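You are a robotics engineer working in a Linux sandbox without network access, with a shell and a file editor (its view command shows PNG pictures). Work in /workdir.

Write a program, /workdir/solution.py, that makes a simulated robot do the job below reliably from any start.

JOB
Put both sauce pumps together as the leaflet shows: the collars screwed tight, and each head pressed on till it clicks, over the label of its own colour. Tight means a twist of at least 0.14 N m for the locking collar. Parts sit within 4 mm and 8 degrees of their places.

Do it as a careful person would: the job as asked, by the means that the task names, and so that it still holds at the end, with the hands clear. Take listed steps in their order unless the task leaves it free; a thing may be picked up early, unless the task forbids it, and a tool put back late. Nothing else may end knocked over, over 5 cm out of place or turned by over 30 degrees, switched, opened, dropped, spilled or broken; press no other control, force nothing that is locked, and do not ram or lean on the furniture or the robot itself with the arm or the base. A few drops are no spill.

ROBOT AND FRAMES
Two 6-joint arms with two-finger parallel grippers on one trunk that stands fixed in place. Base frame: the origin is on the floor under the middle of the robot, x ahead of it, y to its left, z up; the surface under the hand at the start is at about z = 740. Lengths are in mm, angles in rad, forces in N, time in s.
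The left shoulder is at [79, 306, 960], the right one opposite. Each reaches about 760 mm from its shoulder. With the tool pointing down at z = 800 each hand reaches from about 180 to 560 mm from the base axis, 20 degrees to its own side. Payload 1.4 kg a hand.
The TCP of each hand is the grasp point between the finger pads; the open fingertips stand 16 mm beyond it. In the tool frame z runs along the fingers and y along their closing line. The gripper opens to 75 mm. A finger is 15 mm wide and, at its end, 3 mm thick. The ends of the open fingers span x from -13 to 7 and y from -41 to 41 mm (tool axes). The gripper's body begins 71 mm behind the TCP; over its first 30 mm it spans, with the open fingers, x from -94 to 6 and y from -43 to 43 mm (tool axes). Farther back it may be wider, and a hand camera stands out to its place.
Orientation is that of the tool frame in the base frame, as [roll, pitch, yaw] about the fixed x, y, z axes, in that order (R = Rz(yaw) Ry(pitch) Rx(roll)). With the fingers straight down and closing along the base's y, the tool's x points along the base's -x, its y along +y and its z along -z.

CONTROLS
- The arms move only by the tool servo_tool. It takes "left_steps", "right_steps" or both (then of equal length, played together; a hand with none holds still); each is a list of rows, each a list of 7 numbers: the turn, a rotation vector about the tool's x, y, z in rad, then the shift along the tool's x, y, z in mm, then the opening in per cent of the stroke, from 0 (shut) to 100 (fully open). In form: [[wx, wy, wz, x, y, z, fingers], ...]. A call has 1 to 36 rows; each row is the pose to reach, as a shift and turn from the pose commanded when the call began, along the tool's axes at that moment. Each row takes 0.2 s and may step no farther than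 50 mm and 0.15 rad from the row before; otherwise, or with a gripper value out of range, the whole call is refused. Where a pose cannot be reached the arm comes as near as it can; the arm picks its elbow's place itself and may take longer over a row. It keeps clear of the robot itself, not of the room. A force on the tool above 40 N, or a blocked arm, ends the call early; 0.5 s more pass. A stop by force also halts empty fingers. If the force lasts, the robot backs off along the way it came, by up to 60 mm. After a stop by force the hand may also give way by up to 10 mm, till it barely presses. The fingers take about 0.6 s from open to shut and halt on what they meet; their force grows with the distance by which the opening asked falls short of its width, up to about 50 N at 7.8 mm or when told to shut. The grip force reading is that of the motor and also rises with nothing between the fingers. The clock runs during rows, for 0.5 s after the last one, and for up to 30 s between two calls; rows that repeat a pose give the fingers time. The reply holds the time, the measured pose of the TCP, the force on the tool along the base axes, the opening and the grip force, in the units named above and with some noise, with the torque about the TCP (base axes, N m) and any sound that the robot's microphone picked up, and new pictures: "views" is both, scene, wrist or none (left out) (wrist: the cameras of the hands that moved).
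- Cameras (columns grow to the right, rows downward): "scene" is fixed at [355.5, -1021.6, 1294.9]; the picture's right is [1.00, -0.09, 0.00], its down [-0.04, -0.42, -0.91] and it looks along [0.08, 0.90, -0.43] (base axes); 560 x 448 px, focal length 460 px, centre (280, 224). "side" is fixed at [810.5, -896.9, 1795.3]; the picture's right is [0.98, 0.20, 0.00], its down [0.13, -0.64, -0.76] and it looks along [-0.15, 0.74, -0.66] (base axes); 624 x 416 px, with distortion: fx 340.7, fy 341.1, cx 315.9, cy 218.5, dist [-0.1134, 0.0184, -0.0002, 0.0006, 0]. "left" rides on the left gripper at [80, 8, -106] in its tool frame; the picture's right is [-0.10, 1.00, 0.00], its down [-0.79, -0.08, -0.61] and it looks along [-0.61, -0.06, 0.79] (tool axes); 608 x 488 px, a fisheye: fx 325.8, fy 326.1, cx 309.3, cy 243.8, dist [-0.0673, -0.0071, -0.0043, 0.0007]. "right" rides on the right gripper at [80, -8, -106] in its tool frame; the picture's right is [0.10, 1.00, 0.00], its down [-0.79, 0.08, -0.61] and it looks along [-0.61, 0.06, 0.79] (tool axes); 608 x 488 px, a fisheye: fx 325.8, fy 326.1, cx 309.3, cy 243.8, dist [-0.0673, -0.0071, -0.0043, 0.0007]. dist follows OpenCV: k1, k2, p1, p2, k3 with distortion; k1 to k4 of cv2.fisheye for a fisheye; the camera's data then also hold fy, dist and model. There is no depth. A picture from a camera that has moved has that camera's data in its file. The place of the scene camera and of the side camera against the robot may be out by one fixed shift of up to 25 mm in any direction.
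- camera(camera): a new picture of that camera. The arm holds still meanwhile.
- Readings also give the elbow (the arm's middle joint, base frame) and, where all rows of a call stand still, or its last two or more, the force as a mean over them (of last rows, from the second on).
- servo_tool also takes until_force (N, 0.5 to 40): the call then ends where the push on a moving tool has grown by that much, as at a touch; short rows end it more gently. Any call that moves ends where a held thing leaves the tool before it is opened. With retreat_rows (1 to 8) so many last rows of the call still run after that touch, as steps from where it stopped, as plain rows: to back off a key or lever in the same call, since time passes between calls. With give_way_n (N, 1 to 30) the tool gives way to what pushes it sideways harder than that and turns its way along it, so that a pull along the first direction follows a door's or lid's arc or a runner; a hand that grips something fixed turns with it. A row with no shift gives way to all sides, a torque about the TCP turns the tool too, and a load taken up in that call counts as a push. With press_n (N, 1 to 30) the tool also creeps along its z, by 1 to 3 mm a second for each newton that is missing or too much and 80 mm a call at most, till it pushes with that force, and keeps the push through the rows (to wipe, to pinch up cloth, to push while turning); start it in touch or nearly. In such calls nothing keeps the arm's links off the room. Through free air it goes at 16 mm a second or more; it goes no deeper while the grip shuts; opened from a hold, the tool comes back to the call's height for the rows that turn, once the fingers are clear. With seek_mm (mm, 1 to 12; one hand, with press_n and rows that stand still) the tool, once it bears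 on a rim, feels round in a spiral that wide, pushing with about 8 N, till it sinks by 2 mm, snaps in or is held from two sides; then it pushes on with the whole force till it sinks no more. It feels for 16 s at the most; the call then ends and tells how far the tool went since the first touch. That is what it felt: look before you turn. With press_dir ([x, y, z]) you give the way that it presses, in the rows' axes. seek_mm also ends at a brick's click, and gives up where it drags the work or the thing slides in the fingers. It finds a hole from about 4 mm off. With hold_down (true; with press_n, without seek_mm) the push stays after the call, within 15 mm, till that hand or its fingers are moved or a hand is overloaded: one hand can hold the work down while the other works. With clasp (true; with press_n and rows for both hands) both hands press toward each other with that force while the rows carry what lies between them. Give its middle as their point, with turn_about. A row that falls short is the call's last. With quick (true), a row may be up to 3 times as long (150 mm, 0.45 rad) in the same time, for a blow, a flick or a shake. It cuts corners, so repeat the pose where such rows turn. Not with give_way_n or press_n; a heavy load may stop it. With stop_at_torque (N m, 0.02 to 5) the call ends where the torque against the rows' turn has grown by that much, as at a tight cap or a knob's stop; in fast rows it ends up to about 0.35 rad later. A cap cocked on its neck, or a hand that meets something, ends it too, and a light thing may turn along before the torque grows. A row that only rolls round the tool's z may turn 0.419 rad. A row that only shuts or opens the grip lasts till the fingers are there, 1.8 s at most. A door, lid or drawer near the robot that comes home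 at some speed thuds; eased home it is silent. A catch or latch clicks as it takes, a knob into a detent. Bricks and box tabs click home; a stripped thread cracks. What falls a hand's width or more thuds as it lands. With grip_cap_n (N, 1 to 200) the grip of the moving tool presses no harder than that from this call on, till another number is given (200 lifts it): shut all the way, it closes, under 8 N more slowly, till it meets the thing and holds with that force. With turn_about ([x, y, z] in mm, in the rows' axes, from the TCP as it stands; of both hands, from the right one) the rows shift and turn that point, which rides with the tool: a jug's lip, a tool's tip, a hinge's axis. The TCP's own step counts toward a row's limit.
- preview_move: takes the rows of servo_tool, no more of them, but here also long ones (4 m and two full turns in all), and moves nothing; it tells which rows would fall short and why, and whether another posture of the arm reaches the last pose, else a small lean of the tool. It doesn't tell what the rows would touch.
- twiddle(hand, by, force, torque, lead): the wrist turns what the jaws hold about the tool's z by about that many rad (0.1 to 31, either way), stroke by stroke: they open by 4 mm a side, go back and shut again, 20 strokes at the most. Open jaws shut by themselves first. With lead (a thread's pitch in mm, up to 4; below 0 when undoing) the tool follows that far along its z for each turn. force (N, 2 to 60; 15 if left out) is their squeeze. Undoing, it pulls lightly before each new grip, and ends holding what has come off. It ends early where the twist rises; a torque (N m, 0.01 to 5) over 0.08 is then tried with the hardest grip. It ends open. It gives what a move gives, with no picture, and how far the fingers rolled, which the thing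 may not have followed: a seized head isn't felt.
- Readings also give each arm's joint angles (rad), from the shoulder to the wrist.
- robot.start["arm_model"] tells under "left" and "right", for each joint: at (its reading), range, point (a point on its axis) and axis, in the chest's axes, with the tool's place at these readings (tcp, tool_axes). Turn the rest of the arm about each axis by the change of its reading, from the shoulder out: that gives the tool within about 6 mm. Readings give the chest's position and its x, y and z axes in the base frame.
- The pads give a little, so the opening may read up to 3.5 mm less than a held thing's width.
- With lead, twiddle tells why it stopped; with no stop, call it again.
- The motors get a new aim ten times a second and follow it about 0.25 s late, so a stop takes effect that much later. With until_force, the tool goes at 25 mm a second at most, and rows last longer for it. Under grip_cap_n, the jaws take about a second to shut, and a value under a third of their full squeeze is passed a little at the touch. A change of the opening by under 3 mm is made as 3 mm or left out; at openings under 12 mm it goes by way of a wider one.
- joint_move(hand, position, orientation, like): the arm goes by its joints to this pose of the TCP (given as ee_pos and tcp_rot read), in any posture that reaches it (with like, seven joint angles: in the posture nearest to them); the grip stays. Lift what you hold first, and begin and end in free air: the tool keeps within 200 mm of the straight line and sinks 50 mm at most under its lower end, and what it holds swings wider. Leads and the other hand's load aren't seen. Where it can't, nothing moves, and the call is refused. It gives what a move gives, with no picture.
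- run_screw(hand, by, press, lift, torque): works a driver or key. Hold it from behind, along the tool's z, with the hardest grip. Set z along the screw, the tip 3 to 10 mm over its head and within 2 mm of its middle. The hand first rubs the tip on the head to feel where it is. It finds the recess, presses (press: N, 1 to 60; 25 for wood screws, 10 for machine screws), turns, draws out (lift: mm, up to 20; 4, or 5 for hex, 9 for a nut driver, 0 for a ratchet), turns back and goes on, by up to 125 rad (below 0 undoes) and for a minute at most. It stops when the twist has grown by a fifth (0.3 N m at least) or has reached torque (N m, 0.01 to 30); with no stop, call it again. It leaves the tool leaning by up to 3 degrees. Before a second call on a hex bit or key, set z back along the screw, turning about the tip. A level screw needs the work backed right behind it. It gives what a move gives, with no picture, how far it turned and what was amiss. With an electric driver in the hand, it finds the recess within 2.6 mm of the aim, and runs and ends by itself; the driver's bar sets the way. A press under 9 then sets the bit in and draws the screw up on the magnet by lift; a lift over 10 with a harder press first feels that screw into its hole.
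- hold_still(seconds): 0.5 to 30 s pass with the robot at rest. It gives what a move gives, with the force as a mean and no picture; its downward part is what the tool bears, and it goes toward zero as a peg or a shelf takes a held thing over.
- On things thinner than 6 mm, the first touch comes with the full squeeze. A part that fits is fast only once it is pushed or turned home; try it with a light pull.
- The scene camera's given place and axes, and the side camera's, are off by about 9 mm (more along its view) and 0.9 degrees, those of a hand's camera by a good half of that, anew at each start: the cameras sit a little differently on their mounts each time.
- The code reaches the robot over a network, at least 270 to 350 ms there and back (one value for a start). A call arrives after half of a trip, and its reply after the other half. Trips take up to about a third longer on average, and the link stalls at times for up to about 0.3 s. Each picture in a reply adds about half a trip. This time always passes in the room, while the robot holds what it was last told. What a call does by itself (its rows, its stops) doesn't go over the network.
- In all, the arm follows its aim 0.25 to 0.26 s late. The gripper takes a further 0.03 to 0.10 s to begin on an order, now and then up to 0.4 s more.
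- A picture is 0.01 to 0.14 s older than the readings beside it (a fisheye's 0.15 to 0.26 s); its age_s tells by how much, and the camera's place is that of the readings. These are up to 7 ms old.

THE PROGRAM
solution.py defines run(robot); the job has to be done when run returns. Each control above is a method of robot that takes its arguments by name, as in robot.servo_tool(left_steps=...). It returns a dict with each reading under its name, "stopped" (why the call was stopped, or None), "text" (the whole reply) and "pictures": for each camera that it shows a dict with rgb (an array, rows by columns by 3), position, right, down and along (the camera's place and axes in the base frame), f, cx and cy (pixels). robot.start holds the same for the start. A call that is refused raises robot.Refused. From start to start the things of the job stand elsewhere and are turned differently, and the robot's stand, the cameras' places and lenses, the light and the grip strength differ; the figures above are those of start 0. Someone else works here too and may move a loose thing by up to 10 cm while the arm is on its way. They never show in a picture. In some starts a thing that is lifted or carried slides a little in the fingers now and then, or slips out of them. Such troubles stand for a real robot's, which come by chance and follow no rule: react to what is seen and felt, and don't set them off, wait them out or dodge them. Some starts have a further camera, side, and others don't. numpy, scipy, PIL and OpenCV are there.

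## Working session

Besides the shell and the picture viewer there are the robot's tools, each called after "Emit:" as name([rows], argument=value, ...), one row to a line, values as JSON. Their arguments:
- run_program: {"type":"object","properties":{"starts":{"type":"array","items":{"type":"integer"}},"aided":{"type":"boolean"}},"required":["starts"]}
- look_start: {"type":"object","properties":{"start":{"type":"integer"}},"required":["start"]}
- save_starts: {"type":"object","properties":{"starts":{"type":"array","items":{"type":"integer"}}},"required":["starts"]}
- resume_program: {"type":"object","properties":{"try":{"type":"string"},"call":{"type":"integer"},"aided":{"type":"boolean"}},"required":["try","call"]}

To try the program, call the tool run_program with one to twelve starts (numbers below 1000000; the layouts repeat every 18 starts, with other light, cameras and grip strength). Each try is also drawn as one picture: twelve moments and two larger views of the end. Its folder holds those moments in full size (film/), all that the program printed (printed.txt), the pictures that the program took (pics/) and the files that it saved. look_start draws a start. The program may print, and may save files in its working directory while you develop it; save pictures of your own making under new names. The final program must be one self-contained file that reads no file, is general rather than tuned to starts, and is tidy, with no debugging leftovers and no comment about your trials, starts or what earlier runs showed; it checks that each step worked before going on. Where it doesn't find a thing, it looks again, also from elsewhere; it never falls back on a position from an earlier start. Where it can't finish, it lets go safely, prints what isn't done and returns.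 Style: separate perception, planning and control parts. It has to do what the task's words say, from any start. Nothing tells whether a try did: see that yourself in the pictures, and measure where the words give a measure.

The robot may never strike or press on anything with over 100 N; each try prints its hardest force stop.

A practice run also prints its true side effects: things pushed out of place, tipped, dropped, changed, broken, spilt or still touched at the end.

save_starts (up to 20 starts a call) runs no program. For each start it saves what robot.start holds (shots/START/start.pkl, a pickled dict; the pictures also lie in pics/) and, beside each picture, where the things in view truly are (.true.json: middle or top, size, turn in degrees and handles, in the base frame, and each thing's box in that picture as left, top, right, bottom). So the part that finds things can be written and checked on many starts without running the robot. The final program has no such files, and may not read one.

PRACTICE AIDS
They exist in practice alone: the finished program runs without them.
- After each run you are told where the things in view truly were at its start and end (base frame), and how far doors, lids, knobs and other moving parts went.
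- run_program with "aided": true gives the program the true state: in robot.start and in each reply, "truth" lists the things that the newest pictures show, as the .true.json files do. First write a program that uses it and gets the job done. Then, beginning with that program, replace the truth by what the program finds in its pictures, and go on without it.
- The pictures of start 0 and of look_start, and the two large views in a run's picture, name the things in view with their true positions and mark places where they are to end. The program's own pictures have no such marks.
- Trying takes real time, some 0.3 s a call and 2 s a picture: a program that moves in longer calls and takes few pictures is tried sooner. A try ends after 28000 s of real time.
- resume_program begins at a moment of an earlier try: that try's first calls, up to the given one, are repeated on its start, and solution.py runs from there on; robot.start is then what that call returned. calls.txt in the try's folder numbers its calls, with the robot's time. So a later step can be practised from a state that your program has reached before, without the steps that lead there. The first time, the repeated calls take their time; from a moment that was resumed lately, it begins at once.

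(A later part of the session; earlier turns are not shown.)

```bash
cd /workdir && cat src/i_hand.py src/j_eyes.py
```

```text
# ======================================================================
# Control: moving soft arms whose joints stick
# ======================================================================

# A moving joint trails its command by its friction, which grows with its load, and by what its weight pulls.
LAG = np.array([7.2, 7.8, 18.3, 19.5, 17.0, 14.3]) / 1000
LAG_BY_LOAD = np.array([0, 1.94, 0, 0, 8.0, 0]) / 1000
DROOP = np.array([0.3, -1.9, -23.6, 1.2, 0, 0.3]) / 1000
DROOP_BY_LOAD = np.array([0, -0.1, 4.0, -5.0, -3.0, 0]) / 1000
STIFFNESS = np.array([80.0, 80.0, 80.0, 12.0, 10.0, 10.0])
SHOULDER = 1
EVEN_WEIGHTS = np.diag([1, 1, 1, 35, 35, 35])
RUN_UPS = np.array(list(itertools.product((-1.5, -1, 1, 1.5), repeat=6))) * (0.02, 0.03, 0.03, 0.036, 0.036, 0.032)


def learn_lag(learnt, ways, shortfall, gain):
    """Adds to what is learnt of the lag of each joint, backward and forward."""
    learnt += gain * np.clip(shortfall, -0.015, 0.015) * np.array([ways < 0, ways > 0])
    np.clip(learnt, -0.025, 0.025, out=learnt)


class Hand:
    """Drives one arm and its gripper. Rows count from the last command, so that is kept track of."""

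    def __init__(self, robot, scene, side):
        self.robot, self.scene, self.side = robot, scene, side
        self.arm = scene.arms[side]
        self.kinematics = self.arm.kinematics
        self.command = self.kinematics.first_joints.copy()
        self.command_known = True
        self.opening = FULL_OPENING
        self.travel_lag, self.landing_lag = np.zeros((2, 2, 6))
        self.wrench, self.push = np.zeros(6), 0.0
        self.partner = self.hold = None
        self.clicks = 0

    @property
    def joints(self):
        return self.arm.stance.joints

    @property
    def load(self):
        return next((thing for thing in self.scene.things if thing.holder is self.arm), None)

    def lag(self, joints, ways, learnt=None):
        """How far the command must be ahead of joints that turn these ways (-1, 0 or 1)."""
        load = self.kinematics.gravity(joints)
        back, forth = self.travel_lag if learnt is None else learnt
        return (DROOP + DROOP_BY_LOAD * load + ways * (LAG + LAG_BY_LOAD * np.abs(load))
                + (back * (1 - ways) + forth * (1 + ways)) / 2)

    def read(self, reply):
        """Takes the readings of both arms, for an arm at rest creeps on."""
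        for hand in (self, self.partner):
            joints = hand.kinematics.solve(read_tool(reply, hand.side))
            if not np.isnan(joints).any():
                drive = np.clip((hand.command - joints) / 0.01, -1, 1)
                self.scene.take_stances({hand.side: Stance(joints, drive, reply[hand.side + "_grip_width"])})
            hand.wrench = np.r_[reply[hand.side + "_ft_force"], reply[hand.side + "_moment"]]
            hand.clicks += any(sound in reply["text"] for sound in ("snap", "click"))

    def notice_drops(self):
        for hand in (self, self.partner):
            if hand.load and hand.arm.stance.opening < hand.hold.width - 7:
                self.scene.lose(hand.load)
                raise Snag(f"a part slipped out of the {hand.side} hand")

    def call(self, control, **arguments):
        try:
            return getattr(self.robot, control)(**arguments)
        except self.robot.Refused as refusal:
            raise Snag(f"the {self.side} arm refused a move: {refusal}") from refusal

    def play(self, commands, rest=1, **options):
        """Sends commanded postures as rows, and holds the last one for some more."""
        rows = [self.command]
        for command in commands:
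            move = difference(self.kinematics.tool(command), self.kinematics.tool(rows[-1]))
            parts = int(np.ceil(max(np.linalg.norm(move[:3]) / 45, np.linalg.norm(move[3:]) / 0.135, 0.01)))
            rows.extend(np.linspace(rows[-1], command, parts + 1)[1:])
        rows = np.clip(rows[1:] + rows[-1:] * rest, *(self.kinematics.range + (0.005, -0.005)).T)
        for first in range(0, len(rows), 36):
            back = inverse(self.kinematics.tool(self.command))
            moves = [back @ self.kinematics.tool(row) for row in rows[first:first + 36]]
            steps = [[*rotation_vector(move[:3, :3]), *move[:3, 3], self.opening / FULL_OPENING * 100] for move in moves]
            reply = self.call("servo_tool", **{self.side + "_steps": np.array(steps).tolist()}, **options)
            self.command = rows[first:first + 36][-1]
            self.read(reply)
            short = "out of reach" in reply["text"]
            for hand in (self, self.partner) if reply["stopped"] else [self] * short:
                hand.command, hand.command_known = hand.joints + hand.lag(hand.joints, np.zeros(6)), False
            self.notice_drops()
            if reply["stopped"]:
                raise Snag(f"the {self.side} arm stopped: {reply['stopped']}")
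            if short:
                raise OutOfReach(f"the {self.side} arm fell short")
        return reply

    def effort(self, joints, force, point):
        """How much farther to command the joints for a point of the tool (in its frame) to bear down with a force."""
        place = apply(self.kinematics.tool(joints), point)
        return -force / 1000 * self.kinematics.jacobian(joints, place)[2] / STIFFNESS

    def note_push(self, force):
        """A change of its push bends the arm in ways that its readings do not show."""
        self.scene.unsettle(self.arm, (force - self.push) / 10)
        self.push = force

    def follow(self, path, pace=1.0, force=None, point=PAD, **options):
        """Moves through a dense path of postures; at pace 1 the tool goes some 170 mm a second.

        With a force, or two for its beginning and end, the move is in touch and bears down so hard at a point.
        """
        path = np.array(path)
        tools = [self.kinematics.tool(joints) for joints in path]
        moves = np.array([difference(b, a) for a, b in zip(tools, tools[1:])])
        rows = np.maximum(np.linalg.norm(moves[:, :3], axis=1) / 34, np.abs(np.diff(path, axis=0)).max(1) / 0.1) / pace
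        rows = np.r_[0, np.cumsum(rows + 1e-6)]
        times = np.linspace(0, 1, 3 + int(1.25 * rows[-1]))
        times = rows[-1] * (times - 0.1 * np.sin(2 * np.pi * times))
        path = np.array([np.interp(times, rows, angles) for angles in path.T]).T
        ways, turned, commands = np.zeros(6), path[0], []
        for joints in path[1:]:
            moving = np.abs(joints - turned) > 0.002
            ways, turned = np.where(moving, np.sign(joints - turned), ways), np.where(moving, joints, turned)
            commands.append(joints + self.lag(joints, ways))
        first, last = np.broadcast_to(force or 0, 2)
        self.note_push(last)
        if force is None:
            reply = self.play(commands, rest=2, **options)
            learn_lag(self.travel_lag, ways, path[-1] - self.joints, 0.35)
            return reply
        commands = [command + self.effort(joints, first, point) for command, joints in zip(commands, path[1:])]
        rise = np.linspace(0, last - first, 1 + int(np.ceil(abs(last - first) / 2.5)))[1:]
        return self.play(commands + [commands[-1] + self.effort(path[-1], more, point) for more in rise], rest=2, **options)

    def regain_command(self):
        """After a stop neither arm's command is known; a move by the joints, in free air, sets it anew."""
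        if not self.command_known:
            tool = self.kinematics.tool(self.joints)
            roll, pitch = np.arctan2(tool[2, 1], tool[2, 2]), -np.arcsin(tool[2, 0])
            reply = self.call("joint_move", hand=self.side, position=tool[:3, 3].tolist(),
                              orientation=[roll, pitch, np.arctan2(tool[1, 0], tool[0, 0])])
            self.command, self.command_known = self.joints.copy(), True
            self.read(reply)

    def travel(self, goal):
        """Goes to a posture by a clear route; where the robot will not go on, it turns back and shuns that posture."""
        if np.abs(goal - self.joints).max() > 0.02:
            path = Space(self.scene, self.arm).route(goal, self.arm.stance.opening if self.load else self.opening)
            try:
                self.follow(path)
            except OutOfReach:
                self.arm.barred.append(self.joints)
                passed = np.abs(np.array(path) - self.joints).max(1).argmin()
                self.follow([self.joints, *path[passed::-1]])
                raise
        self.regain_command()

    def withdraw(self):
        if np.abs(parked(self.arm) - self.joints).max() > 0.08 or not self.command_known:
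            self.travel(parked(self.arm))

    def trace(self, tools, pace, force=None, point=PAD, **options):
        """Moves the tool through a dense row of true poses, the first of which is its own."""
        path = self.arm.joints_for(np.array(tools))
        path = path[:np.r_[self.kinematics.leeway(path[1:]) > -0.12, False].argmin() + 1]
        if len(path) < 2 or np.isnan(path).any():
            raise OutOfReach(f"the {self.side} arm cannot reach there")
        return self.follow(path - path[0] + self.joints, pace, force, point, **options)

    def slide(self, target, pace=0.4, force=None, point=PAD):
        """Moves the tool in a straight line to a true pose."""
        twist = difference(target, self.arm.tool)
        shares = np.linspace(0, 1, 2 + int(max(np.linalg.norm(twist[:3]) / 4, np.linalg.norm(twist[3:]) / 0.03)))
        return self.trace([nudged(self.arm.tool, twist * share) for share in shares], pace, force, point)

    def rise(self, height):
        self.slide(shifted(self.arm.tool, EZ * height))

    def miss(self, target, point):
        """The twist about a point of the tool (in its frame) that would bring the tool to a pose."""
        return about(self.arm.tool[:3, :3] @ point) @ difference(target, self.arm.tool)

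    def run_up(self, point):
        """Turns of all joints, none of them small, that together bring a point of the tool nearly straight down."""
        twists = RUN_UPS @ (about(apply(self.arm.tool, point)) @ self.arm.joint_rates()).T
        costs = (((twists + (0, 0, 13, 0, 0, 0)) * (1, 1, 0.5, 30, 30, 20)) ** 2).sum(1)
        return RUN_UPS[np.where(RUN_UPS[:, SHOULDER] > 0, costs, np.inf).argmin()]

    def land(self, target, run_up):
        """Backs off and comes to a pose again, for only joints that are under way stop where they should."""
        goal = self.joints + self.arm.errors[PLAY] * self.arm.stance.drive
        goal = goal + self.arm.joints_for(target) - self.arm.joints_for(self.arm.tool)
        if not self.kinematics.leeway(goal) > -0.12:
            raise OutOfReach(f"the {self.side} arm cannot reach there")
        ways = np.sign(run_up)
        end = goal + self.lag(goal, ways, self.landing_lag) - self.arm.errors[PLAY] * ways
        self.play([*[goal - run_up + self.lag(goal, -ways)] * 3, *np.linspace(end - run_up, end, 8)[1:], end, end,
                   goal + self.lag(goal, 0 * ways)], rest=0)
        return goal - self.joints

    def settle(self, target, point, within, weights=EVEN_WEIGHTS, tries=8):
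        """Lands anew till the weighted miss at a point of the tool (in its frame) is within so many mm."""
        run_up = self.run_up(point)
        for count in range(tries):
            if np.linalg.norm(weights @ self.miss(target, point)) < within * (1 + 0.08 * count):
                break
            learn_lag(self.landing_lag, np.sign(run_up), self.land(target, run_up), max(0.6 - 0.1 * count, 0.3))

    def arc(self, point):
        """The twist about a point for each mm that the shoulder alone lifts it."""
        twist = about(point) @ self.arm.joint_rates()[:, SHOULDER]
        return twist / twist[2]

    def dip(self, point, depth):
        """Lowers a point by the shoulder alone: the other joints stay stuck, so the way is known exactly."""
        ways = np.eye(6)[SHOULDER] * np.sign(depth)
        turn = ways * abs(depth / (about(point) @ self.arm.joint_rates())[2, SHOULDER])
        start = self.joints + self.lag(self.joints, ways)
        self.play(np.linspace(start, start + turn, 4))

    def relax(self):
        """Takes the push out of the joints without moving them."""
        self.note_push(0)
        self.play([self.joints + self.lag(self.joints, np.zeros(6))], rest=0)

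    def set_opening(self, opening, **options):
        self.opening = min(opening, FULL_OPENING)
        return self.play([self.command], rest=4, **options)

    def picture(self):
        reply = self.play([], views="wrist")
        view = View(reply["pictures"][self.side], self.side, self.scene.stances())
        self.scene.aim(view)
        return view


# ======================================================================
# Control: looking
# ======================================================================

PARTS = {HEADS["yellow"]: 1, HEADS["red"]: 1, JAR: 2, LID: 2, BARREL: 2, COLLAR: 2, PISTON: 2, SPRING: 2}
NO_SIGN, LIKELY_FIT, SURE_FIT = 0.25, 0.42, 0.62
CLEAR_EXTENT = 20.0
FRESH = spread(2.0, 0.3, 0.004, 0.04)


def spots_round(place, across, along):
    """Nine points over the table, spread so far in the axes of a place."""
    spots = [(x * across, y * along, 60) for x in (-1, 0, 1) for y in (-1, 0, 1)]
    spots = apply(upright(*place[:2, 3], TABLE, yaw_of(place)), spots)
    return spots[spots[:, 0] > WORK_AREA[0, 0]]


class Eyes:
    """Takes the hand cameras to where they are needed and keeps the scene up to date."""

    def __init__(self, scene, hands):
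        self.scene, self.hands = scene, hands
        self.stand, self.parts, self.first_views = None, [], []
        self.last_postures = {hand: hand.joints for hand in hands.values()}

    def look(self, hand, *focus):
        """Learns from a new picture, the things in focus last; gives the view and the fits."""
        view = hand.picture()
        near = [thing for thing in self.scene.things if not thing.holder and not thing.lost
                and np.linalg.norm(thing.middle - view.camera[:3, 3]) < (550 if thing is self.stand else 420)]
        if near and np.abs(hand.joints - self.last_postures[hand]).max() > 0.1:
            self.scene.take_bearings(view, near)
        self.last_postures[hand] = hand.joints
        return view, self.scene.study(view, [thing for thing in near if thing not in focus] + list(focus), focus)

    def inspect(self, hand, thing):
        """Looks at a thing, and makes sure that it and the loose things round it are where they were."""
        gone = [other for other, fit in self.look(hand, thing)[1].items()
                if not (other.fitted or other in trays_of(self.scene))
                and fit.extent > CLEAR_EXTENT and fit.quality < (LIKELY_FIT if other is thing else NO_SIGN)]
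        for other in gone:
            self.scene.lose(other)
        if gone:
            raise Snag(f"the {gone[0].kind.name} is not where it was")

    def sweep(self):
        """Looks over the table with both hands till the stand and the trays are found; notes the cloth and the parts."""
        for sweep in range(3):
            self.withdraw()
            for hand in self.hands.values():
                for joints in survey_postures(hand.arm, sweep):
                    if self.take_post(hand, [joints]):
                        self.first_views.append(hand.picture())
                hand.withdraw()
            self.stand = learn_layout(self.scene, self.first_views)
            if self.stand and len(trays_of(self.scene)) == 2:
                self.scene.clutter = FloorPlan(self.first_views).cloth()
                self.parts = [self.scene.add(kind, STANDING, FRESH) for kind, count in PARTS.items() for _ in range(count)]
                for part in self.parts:
                    self.scene.lose(part)
                return
        self.first_views.clear()
        raise Snag("the stand and the two trays were not all found")

    def survey(self):
        """Finds all that is on the table."""
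        if not self.parts:
            self.sweep()
        spots = np.vstack([spots_round(tray.pose, 110, 120) for tray in trays_of(self.scene)])
        self.search([part for part in self.parts if part.lost], self.first_views, spots)
        review(self.scene, self.first_views)
        self.first_views.clear()

    def withdraw(self):
        """Parks both hands, the higher one first unless the other is in its way."""
        higher, lower = sorted(self.hands.values(), key=lambda hand: -hand.arm.tool[2, 3])
        with contextlib.suppress(OutOfReach):
            higher.withdraw()
        lower.withdraw()
        higher.withdraw()

    def find_again(self, thing, hunches=()):
        self.search([thing], [], spots_round(thing.pose, 90, 90), hunches)
        self.withdraw()

    def search(self, things, views, spots, hunches=()):
        """Looks for lost things with ever more views: at the likely spots first, then all over the table."""
        everywhere = np.vstack([spots_round(thing.pose, 170, 190) for thing in (*trays_of(self.scene), self.stand)])
        for points, enough, most in ((spots, 1.0, 5), (spots, 2.2, 5), (everywhere, 1.0, 10), (everywhere, 2.5, 10)):
            self.fill_in(views, points, enough, most)
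            area = np.clip([points[:, :2].min(0) - 200, points[:, :2].max(0) + 200], *WORK_AREA)
            for kind in dict.fromkeys(thing.kind for thing in things):
                self.take_finds([thing for thing in things if thing.lost and thing.kind is kind], views, area, hunches)
            things = [thing for thing in things if thing.lost]
            if not things:
                return
        raise Snag(f"the {things[0].kind.name} was not found")

    def take_finds(self, alike, views, area, hunches):
        """Gives lost things of one kind the places that fit, upright ones first; doubtful ones get a near look."""
        kind = alike[0].kind
        for rests in ([STANDING], TOPPLED.get(kind, [])):
            found = find_places(self.scene, FloorPlan(views, area), kind, len(alike), rests, hunches) if alike else []
            for place, quality in found:
                if alike and quality > LIKELY_FIT:
                    if quality < SURE_FIT:
                        self.fill_in(views, [apply(place, EZ * kind.height / 2)], np.inf, 1)
                    self.scene.put(alike[0], place, FRESH)
                    if quality < SURE_FIT and self.scene.fit(views[-1], alike[0]).quality < LIKELY_FIT + 0.04:
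                        self.scene.lose(alike[0])
                    else:
                        alike = alike[1:]
            hunches = ()

    def fill_in(self, views, points, enough, most):
        """Adds views of the points that the views so far show worst, till all are shown well enough."""
        points = np.array(points)
        for _ in range(most):
            shown = sight_of(views, points)
            if not len(points) or shown.min() >= enough:
                break
            point, points = points[shown.argmin()], np.delete(points, shown.argmin(), 0)
            earlier = unit(np.array([view.camera[:3, 3] - point for view in views] + [-EZ]))
            hand = min((hand for hand in self.hands.values() if not hand.load),
                       key=lambda hand: np.linalg.norm(hand.kinematics.base - point))
            hand.partner.withdraw()

            def worth(offsets):
                return worth_of_sight(1.3 * offsets) * (1.3 - (unit(offsets) @ earlier.T).max(1))

            cover = self.scene.bulk().apart_from(point, 15)
            lookouts = Space(self.scene, hand.arm).lookouts(point, hand.opening, worth, 3, cover, 200)
            if self.take_post(hand, lookouts):
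                views.append(self.look(hand)[0])

    @staticmethod
    def take_post(hand, lookouts):
        """Goes to the first of some postures to which there is a route; tells whether there was one."""
        for joints in lookouts:
            try:
                hand.travel(joints)
                return True
            except OutOfReach:
                continue
        return False

    def watch(self, worker, point, subjects, reserved):
        """Brings the other hand's camera to where it sees a point from the side of the working hand's."""
        hand = worker.partner
        own = unit(((worker.arm.tool @ worker.arm.eye)[:3, 3] - point) * (1, 1, 0))

        def worth(offsets):
            level, distance = unit(offsets * (1, 1, 0)), np.linalg.norm(offsets, axis=1)
            return (1.3 - (level @ own) ** 2) / distance * np.exp(-((offsets[:, 2] / distance - 0.4) / 0.55) ** 2)

        cover = worker.arm.bulk() + self.scene.bulk(subjects)
        lookouts = Space(self.scene, hand.arm, reserved=reserved).lookouts(point, hand.opening, worth, 4, cover)
        return hand if self.take_post(hand, lookouts) else None
```

```bash
cd /workdir && cat src/k_fitter.py src/k_screwer.py src/l_job.py
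```

```text
# ======================================================================
# Control: taking parts up and putting them down
# ======================================================================

UNTOUCHED = spread(0.1, 0.1, 0.002, 0.002)
TOUCHED = spread(0.5, 0.7, 0.01, 0.01)
LET_GO = spread(1.0, 1.5, 0.015, 0.02)


class Handler:
    """Grips and releases parts, by eye. The worker is the hand that last went for one."""

    def __init__(self, scene, hands, eyes):
        self.scene, self.hands, self.eyes = scene, hands, eyes
        self.worker = hands["left"]

    def reach_for(self, arm, part, target, opening, beside=()):
        """Brings an open hand down, past the things beside a part, to a pose that is a function of the part's."""
        hand = self.hands[arm.side]
        hand.partner.withdraw()
        self.worker, hand.opening = hand, min(opening, FULL_OPENING)
        lift = EZ * headroom(target(), (part, *beside))
        above = shifted(target(), lift)
        hand.travel(Space(self.scene, arm).raised(arm.joints_for(above), max(TABLE + 150 - above[2, 3], 30)))
        self.eyes.inspect(hand, part)
        hand.travel(arm.joints_for(shifted(target(), lift)))
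        self.eyes.inspect(hand, part)
        hand.settle(shifted(target(), lift), PAD, 2.0, np.diag([1, 1, 0.3, 35, 35, 35]))
        hand.slide(target())

    def grip(self, part, hold, target):
        """Shuts the fingers on a part, which the pads then centre and square."""
        hand = self.worker
        self.eyes.inspect(hand, part)
        hand.settle(target(), PAD, 1.3)
        hand.hold = hold
        hand.set_opening(0, grip_cap_n=hold.force)
        if not -5 < hand.arm.stance.opening - hold.width < 2.5:
            self.scene.lose(part)
            raise Snag(f"the fingers did not close on the {part.kind.name}")
        self.scene.hand_over(part, hand.arm)
        rolled = np.r_[0, 0, 0, 0.1 * part.place[:3, 2] * bool(part.kind.folds)]
        self.scene.loosen(part, part.give(0.5, 2.0, 0.5, 0.05, 0.02, 0.05) + np.outer(rolled, rolled))
        centre = part.place[:3, :3] @ (EZ * (hold.height + 5))
        self.scene.insist(part, np.r_[EY, np.cross(centre, EY)], -(part.place[:3, 3] + centre)[1], 0.3)
        for axis in part.place[:3, :3].T:
            if abs(axis[1]) < 0.3 and (len(hold.azimuths) == 2 or axis @ part.place[:3, 2] > 0.9):
                self.scene.insist(part, np.r_[0, 0, 0, np.cross(axis, EY)], -axis[1], 0.012)

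    def take(self, part, leg, beside=()):
        def target():
            return part.pose @ leg.grip

        self.reach_for(leg.arm, part, target, leg.hold.width + SPARE_OPENING, beside)
        self.grip(part, leg.hold, target)

    def pick_up(self, part, leg):
        self.take(part, leg)
        self.worker.rise(25)
        self.scene.loosen(part, TOUCHED)
        self.eyes.look(self.worker, part)

    def release(self):
        hand = self.worker
        self.scene.hand_over(hand.load, None)
        hand.relax()
        hand.set_opening(hand.hold.width + RELEASE_OPENING)

    def let_go(self, beside=()):
        part = self.worker.load
        self.release()
        self.scene.loosen(part, LET_GO)
        self.worker.rise(headroom(self.worker.arm.tool, (part, *beside)))

    def set_down(self, spot):
        """Stands the held part on a free spot."""
        hand, part = self.worker, self.worker.load
        hand.travel(hand.arm.joints_for(shifted(spot, EZ * 25) @ inverse(part.place)))
        self.scene.loosen(part, UNTOUCHED)
        self.eyes.look(hand, part)
        hand.settle(shifted(spot, EZ * 15) @ inverse(part.place), part.place[:3, 3], 2.0)
        hand.slide(shifted(spot, -EZ) @ inverse(part.place), 0.25, (0, 2), part.place[:3, 3])
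        self.let_go()
        self.scene.put(part, resting(self.scene, part.pose), FRESH)
        self.eyes.inspect(hand, part)

    def put_aside(self):
        """Stands whatever is held on a free spot."""
        hand = self.worker
        if hand.load:
            hand.partner.withdraw()
            self.eyes.look(hand, hand.load)
            self.set_down(plan_parking(self.scene, hand.load, hand.hold))

    def back_off(self, seat):
        """After a snag, frees the worker from what it is at; it keeps a part that has not entered its seat."""
        hand = self.worker
        if hand.load and seat and seat.has_entered():
            self.release()
            self.scene.loosen(seat.part, LET_GO)
            self.eyes.look(hand, seat.part)
        elif not hand.load and hand.opening == 0:
            hand.set_opening(hand.hold.width + RELEASE_OPENING)
        if hand.arm.tool[2, 3] < TABLE + HIGHEST_PUMP + 25:
            with contextlib.suppress(OutOfReach):
                over_seat = hand.load and seat and np.linalg.norm((hand.load.pose - seat.home)[:2, 3]) < 40
                hand.rise(max(25, seat.fitting.clear - seat.height) if over_seat else 25 if hand.load else OVER_PISTON)


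# ======================================================================
# Control: fitting a part into its seat
# ======================================================================

HOVER = 7.0
JOSTLE = spread(0.6, 0.02, 0.001, 0.01)


class Fitter:
    """Sets one part into its seat, while the other hand's camera watches from the side."""

    def __init__(self, handler, seat):
        self.handler, self.scene, self.eyes = handler, handler.scene, handler.eyes
        self.seat, self.part = seat, seat.part
        self.name = f"fitting the {seat.colour} pump's {self.part.kind.name.split()[-1]}"
        self.watcher, self.clicks_before = None, 0

    @property
    def hand(self):
        return self.handler.worker

    @property
    def lookers(self):
        return [hand for hand in (self.watcher, self.hand) if hand]

    @property
    def foot(self):
        """The held part's foot in the tool's frame."""
        return self.part.place[:3, 3]

    def tool_for(self, place):
        return place @ inverse(self.part.place)

    def measure(self, touched=True):
        """Looks at the part and its seat with both cameras; gives how well the part shows."""
        seat = self.seat
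        self.scene.loosen(self.part, TOUCHED if touched else UNTOUCHED)
        if touched and seat.stack:
            self.scene.jostle(seat.stack, seat.stack[0].pose[:3, 3], JOSTLE)
            for earlier in seat.earlier:
                earlier.bind(self.scene)
        return joint_quality([self.eyes.look(hand, seat.support, self.part)[1][self.part] for hand in self.lookers])

    def fetch(self):
        """Gets the part into a hand that can take it to its seat, by way of a free spot if need be."""
        self.handler.put_aside()
        self.clicks_before = self.hand.clicks
        for _ in range(4):
            leg, direct = plan_leg(self.scene, self.seat)
            self.handler.pick_up(self.part, leg)
            if direct:
                return self.seat.align(leg.goal)
            self.handler.set_down(leg.goal)
        raise Snag(f"no grip takes the {self.part.kind.name} to its place")

    def bring(self):
        self.hand.travel(self.hand.arm.joints_for(self.tool_for(self.seat.at(self.seat.fitting.clear))))
        self.eyes.inspect(self.hand, self.seat.support)
        self.call_watcher()

    def call_watcher(self):
        arm, seat, tool = self.hand.arm, self.seat, self.tool_for(self.seat.home)
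        reserved = arm.hand_bulk(tool, arm.stance.opening) + arm.links_at(arm.joints_for(tool))
        self.watcher = self.eyes.watch(self.hand, seat.at(5)[:3, 3], (self.part, seat.support, *seat.stack), reserved)
        self.measure()

    def take_aim(self, within):
        """Puts the part on the shoulder's arc through the mouth, a little over it."""
        arc, folds = self.hand.arc(self.part.pose[:3, 3]), self.part.kind.folds
        along_arc = np.eye(6) - np.outer(arc * (1, 1, 0, 1, 1, 1), np.eye(6)[2])
        weights = np.diag([1, 1, 0.3, 14, 14, 80 / folds if folds else 3])
        target = self.tool_for(nudged(self.seat.at(0), arc * HOVER))
        if self.hand.kinematics.leeway(self.hand.arm.joints_for(target)) < -0.04:
            raise OutOfReach(f"the {self.part.kind.name} cannot get to its place as it is held")
        self.hand.settle(target, self.foot, within, weights @ along_arc)

    def enter(self):
        """Gets the part's foot into the mouth."""
        seat = self.seat
        for _ in range(8):
            self.take_aim(2.0)
            self.measure(touched=False)
            self.take_aim(0.6)
            self.hand.dip(self.part.pose[:3, 3], seat.height + seat.fitting.probe)
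            felt = seat.has_entered()
            self.measure()
            if felt and seat.has_entered():
                return
            self.hand.rise(2 * HOVER - seat.height)
        raise Snag(f"the {self.part.kind.name} does not go in")

    def take_again(self):
        """Takes hold of the part where it has entered."""
        self.seat.align(self.part.pose)
        self.handler.take(self.part, plan_push(self.scene, self.seat), self.seat.stack)
        self.call_watcher()

    def is_deep(self):
        return self.seat.height < self.seat.fitting.short - self.seat.depth

    def is_home(self):
        """A head has to click; the other parts have to be deep enough."""
        return self.hand.clicks > self.clicks_before if self.seat.fitting is HEAD_FITTING else self.is_deep()

    def push_home(self):
        """Takes the part down stride by stride, harder each time that it falls short, and lets go of it."""
        seat = self.seat
        stride, forces, pushed = np.clip(seat.depth / 3, 4, 20), list(seat.fitting.forces), 0
        while forces:
            goal = max(seat.height - stride, -seat.depth)
            self.hand.slide(self.tool_for(seat.at(goal)), 0.25, (pushed, forces[0]), self.foot)
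            pushed = forces[0]
            self.measure()
            if self.is_home():
                break
            if not seat.has_entered():
                raise Snag(f"the {self.part.kind.name} is not in its mouth")
            if goal == -seat.depth or seat.height > goal + stride / 3:
                forces.pop(0)
        self.handler.let_go(seat.stack)

    def check(self):
        """Makes sure that the part sits in its place."""
        name = self.part.kind.name
        if self.measure() < GOOD_FIT:
            self.scene.lose(self.part)
        if not self.seat.holds():
            raise Snag(f"the {name} does not sit right")
        if self.seat.fitting is HEAD_FITTING and not (self.is_home() or self.is_deep()):
            raise Snag(f"the {name} has not clicked")

    def check_spring(self):
        """Makes sure that the spring has dropped out of sight."""
        if joint_quality([self.scene.fit(hand.picture(), self.part) for hand in self.lookers]) > SURE_FIT:
            raise Snag("the spring has not dropped into the barrel")
        self.seat.go_farther()

    def do(self):
        if not self.seat.has_entered():
            self.fetch()
            self.bring()
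            self.enter()
            self.push_home()
        elif self.part.kind is not SPRING:
            self.take_again()
            self.push_home()
        if self.part.kind is SPRING:
            self.check_spring()
        else:
            self.check()
        self.seat.adopt(self.scene)
        with contextlib.suppress(OutOfReach):
            self.hand.partner.withdraw()


# ======================================================================
# Control: screwing a collar on
# ======================================================================

THREAD_LEAD = 2.0
TIGHT = 0.27
STACK_PLAY = 0.09


class Screwer:
    """Turns one collar stroke by stroke, in ever smaller steps as the twist (N m) rises, till it is tight."""

    def __init__(self, handler, seat):
        self.handler, self.scene, self.seat, self.collar = handler, handler.scene, seat, seat.part
        self.name = f"screwing the {seat.colour} pump's collar tight"
        self.hold, self.stroke = HOLDS[COLLAR][0], None
        self.idle_moments = []
        self.turned, self.tight = 0.0, False

    @property
    def hand(self):
        return self.handler.worker

    def tool_at(self, angle):
        """The tool's pose so far into a stroke."""
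        return pose(self.collar.pose[:3, 3]) @ grip_of(self.hold, self.stroke.azimuth - angle, self.stroke.pitch)

    def swing_round(self, start, end):
        """Takes the open hand round the collar from one angle of the stroke to another."""
        astray = difference(self.hand.arm.tool, self.tool_at(start))
        self.hand.trace([nudged(self.tool_at(start + share * (end - start)), astray * (1 - share))
                         for share in np.linspace(0, 1, 50)], 1.0)

    def twist(self):
        """The moment against the turn, beyond what the arm's own friction showed while the collar ran free."""
        if len(self.idle_moments) < 8:
            self.idle_moments.append(self.hand.wrench[5])
        return self.hand.wrench[5] - np.median(self.idle_moments)

    def turn(self):
        """One stroke with the collar in hand; gives how far it went."""
        first, axis, point = self.hand.arm.tool, self.collar.middle, self.collar.place[:3, 3]

        def turn_to(angle, force):
            target = shifted(swing(EZ, axis, -angle) @ first, -EZ * THREAD_LEAD * angle / (2 * np.pi))
            self.hand.slide(target, 0.8, force, point)

        angle, twist = 0.0, 0.1 if self.idle_moments else 0.0
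        while angle < self.stroke.sweep and twist < TIGHT:
            angle = min(angle + (0.3 if twist < 0.08 else 0.06 if twist < 0.15 else 0.025), self.stroke.sweep)
            turn_to(angle, 2.5)
            twist = self.twist()
        self.tight = twist >= TIGHT
        if self.tight:
            angle -= STACK_PLAY + twist / STIFFNESS[5]
            turn_to(angle, 0)
        self.turned += angle
        return angle

    def check(self):
        """Makes sure that the collar got tight at the bottom of its thread."""
        self.seat.go_farther()
        self.handler.eyes.look(self.hand, self.seat.support, self.collar)
        if not (self.tight and self.seat.holds()):
            raise Snag("the collar does not get tight in its place")

    def do(self):
        self.stroke = self.stroke or plan_stroke(self.scene, self.seat)
        angle = middle = self.stroke.sweep / 2
        self.handler.reach_for(self.stroke.arm, self.collar, lambda: self.tool_at(middle),
                               self.hold.width + RELEASE_OPENING, self.seat.stack)
        self.tight, enough = False, self.turned + 8 * np.pi
        while not self.tight and self.turned < enough:
            self.swing_round(angle, 0)
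            self.handler.grip(self.collar, self.hold, lambda: self.tool_at(0))
            angle = self.turn()
            self.handler.release()
            self.scene.loosen(self.collar, spread(0.7, 0.7, 0.01, 0.01))
        self.swing_round(angle, middle)
        self.hand.rise(headroom(self.hand.arm.tool, self.seat.stack))
        self.check()


# ======================================================================
# The job
# ======================================================================

ATTEMPTS = 6
# Besides the snags that are foreseen, a poor view may upset the numerics.
TROUBLES = (Snag, ArithmeticError, LookupError, ValueError, cv2.error)


class Job:
    """Takes the leaflet's steps in their order; after a snag it finds out how things stand and tries again."""

    def __init__(self, robot):
        self.scene = Scene(robot.start)
        self.hands = {side: Hand(robot, self.scene, side) for side in SIDES}
        self.hands["left"].partner, self.hands["right"].partner = self.hands["right"], self.hands["left"]
        self.eyes = Eyes(self.scene, self.hands)
        self.handler = Handler(self.scene, self.hands, self.eyes)
        self.seats, self.steps = [], []

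    def prepare(self):
        self.persist(self.eyes.survey)
        self.seats = plan_seats(self.scene, self.eyes.stand)
        for seat in self.seats:
            self.steps.append(Fitter(self.handler, seat))
            if seat.part.kind is COLLAR:
                self.steps.append(Screwer(self.handler, seat))

    def work(self):
        while self.steps:
            self.persist(self.steps[0].do)
            print("Done:", self.steps.pop(0).name)

    @property
    def seat(self):
        """The seat that is being worked on."""
        return self.steps[0].seat if self.steps else None

    def persist(self, action):
        for attempt in range(ATTEMPTS):
            try:
                if attempt:
                    self.recover()
                return action()
            except TROUBLES as trouble:
                print("Snag:", trouble)
        raise Snag(f"{ATTEMPTS} attempts were in vain")

    def recover(self):
        """Frees the hands and finds again all that is lost."""
        self.handler.back_off(self.seat)
        self.eyes.withdraw()
        if self.seats and self.eyes.stand.lost:
            fitted = [seat for seat in self.seats if seat.part.fitted]
            for seat in fitted:
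                self.scene.lose(seat.part)
            self.eyes.find_again(self.eyes.stand)
            for seat in fitted:
                self.scene.put(seat.part, seat.home, FRESH)
        for seat in self.seats:
            if seat.part.lost:
                self.eyes.find_again(seat.part, seat.halts() if seat is self.seat else ())

    def finish(self):
        """Puts down what is still held, takes the hands away, and tells what is not done."""
        with contextlib.suppress(*TROUBLES):
            if self.steps:
                self.handler.back_off(self.seat)
        for action in (self.handler.put_aside, self.eyes.withdraw) * 2:
            with contextlib.suppress(*TROUBLES):
                action()
        undone = [step.name for step in self.steps] if self.seats else ["the whole job"]
        print("Not done: " + "; ".join(undone) if undone else "Both pumps are together.")


def run(robot):
    job = Job(robot)
    try:
        job.prepare()
        job.work()
    except TROUBLES as trouble:
        print("Giving up:", trouble)
    finally:
        job.finish()
```

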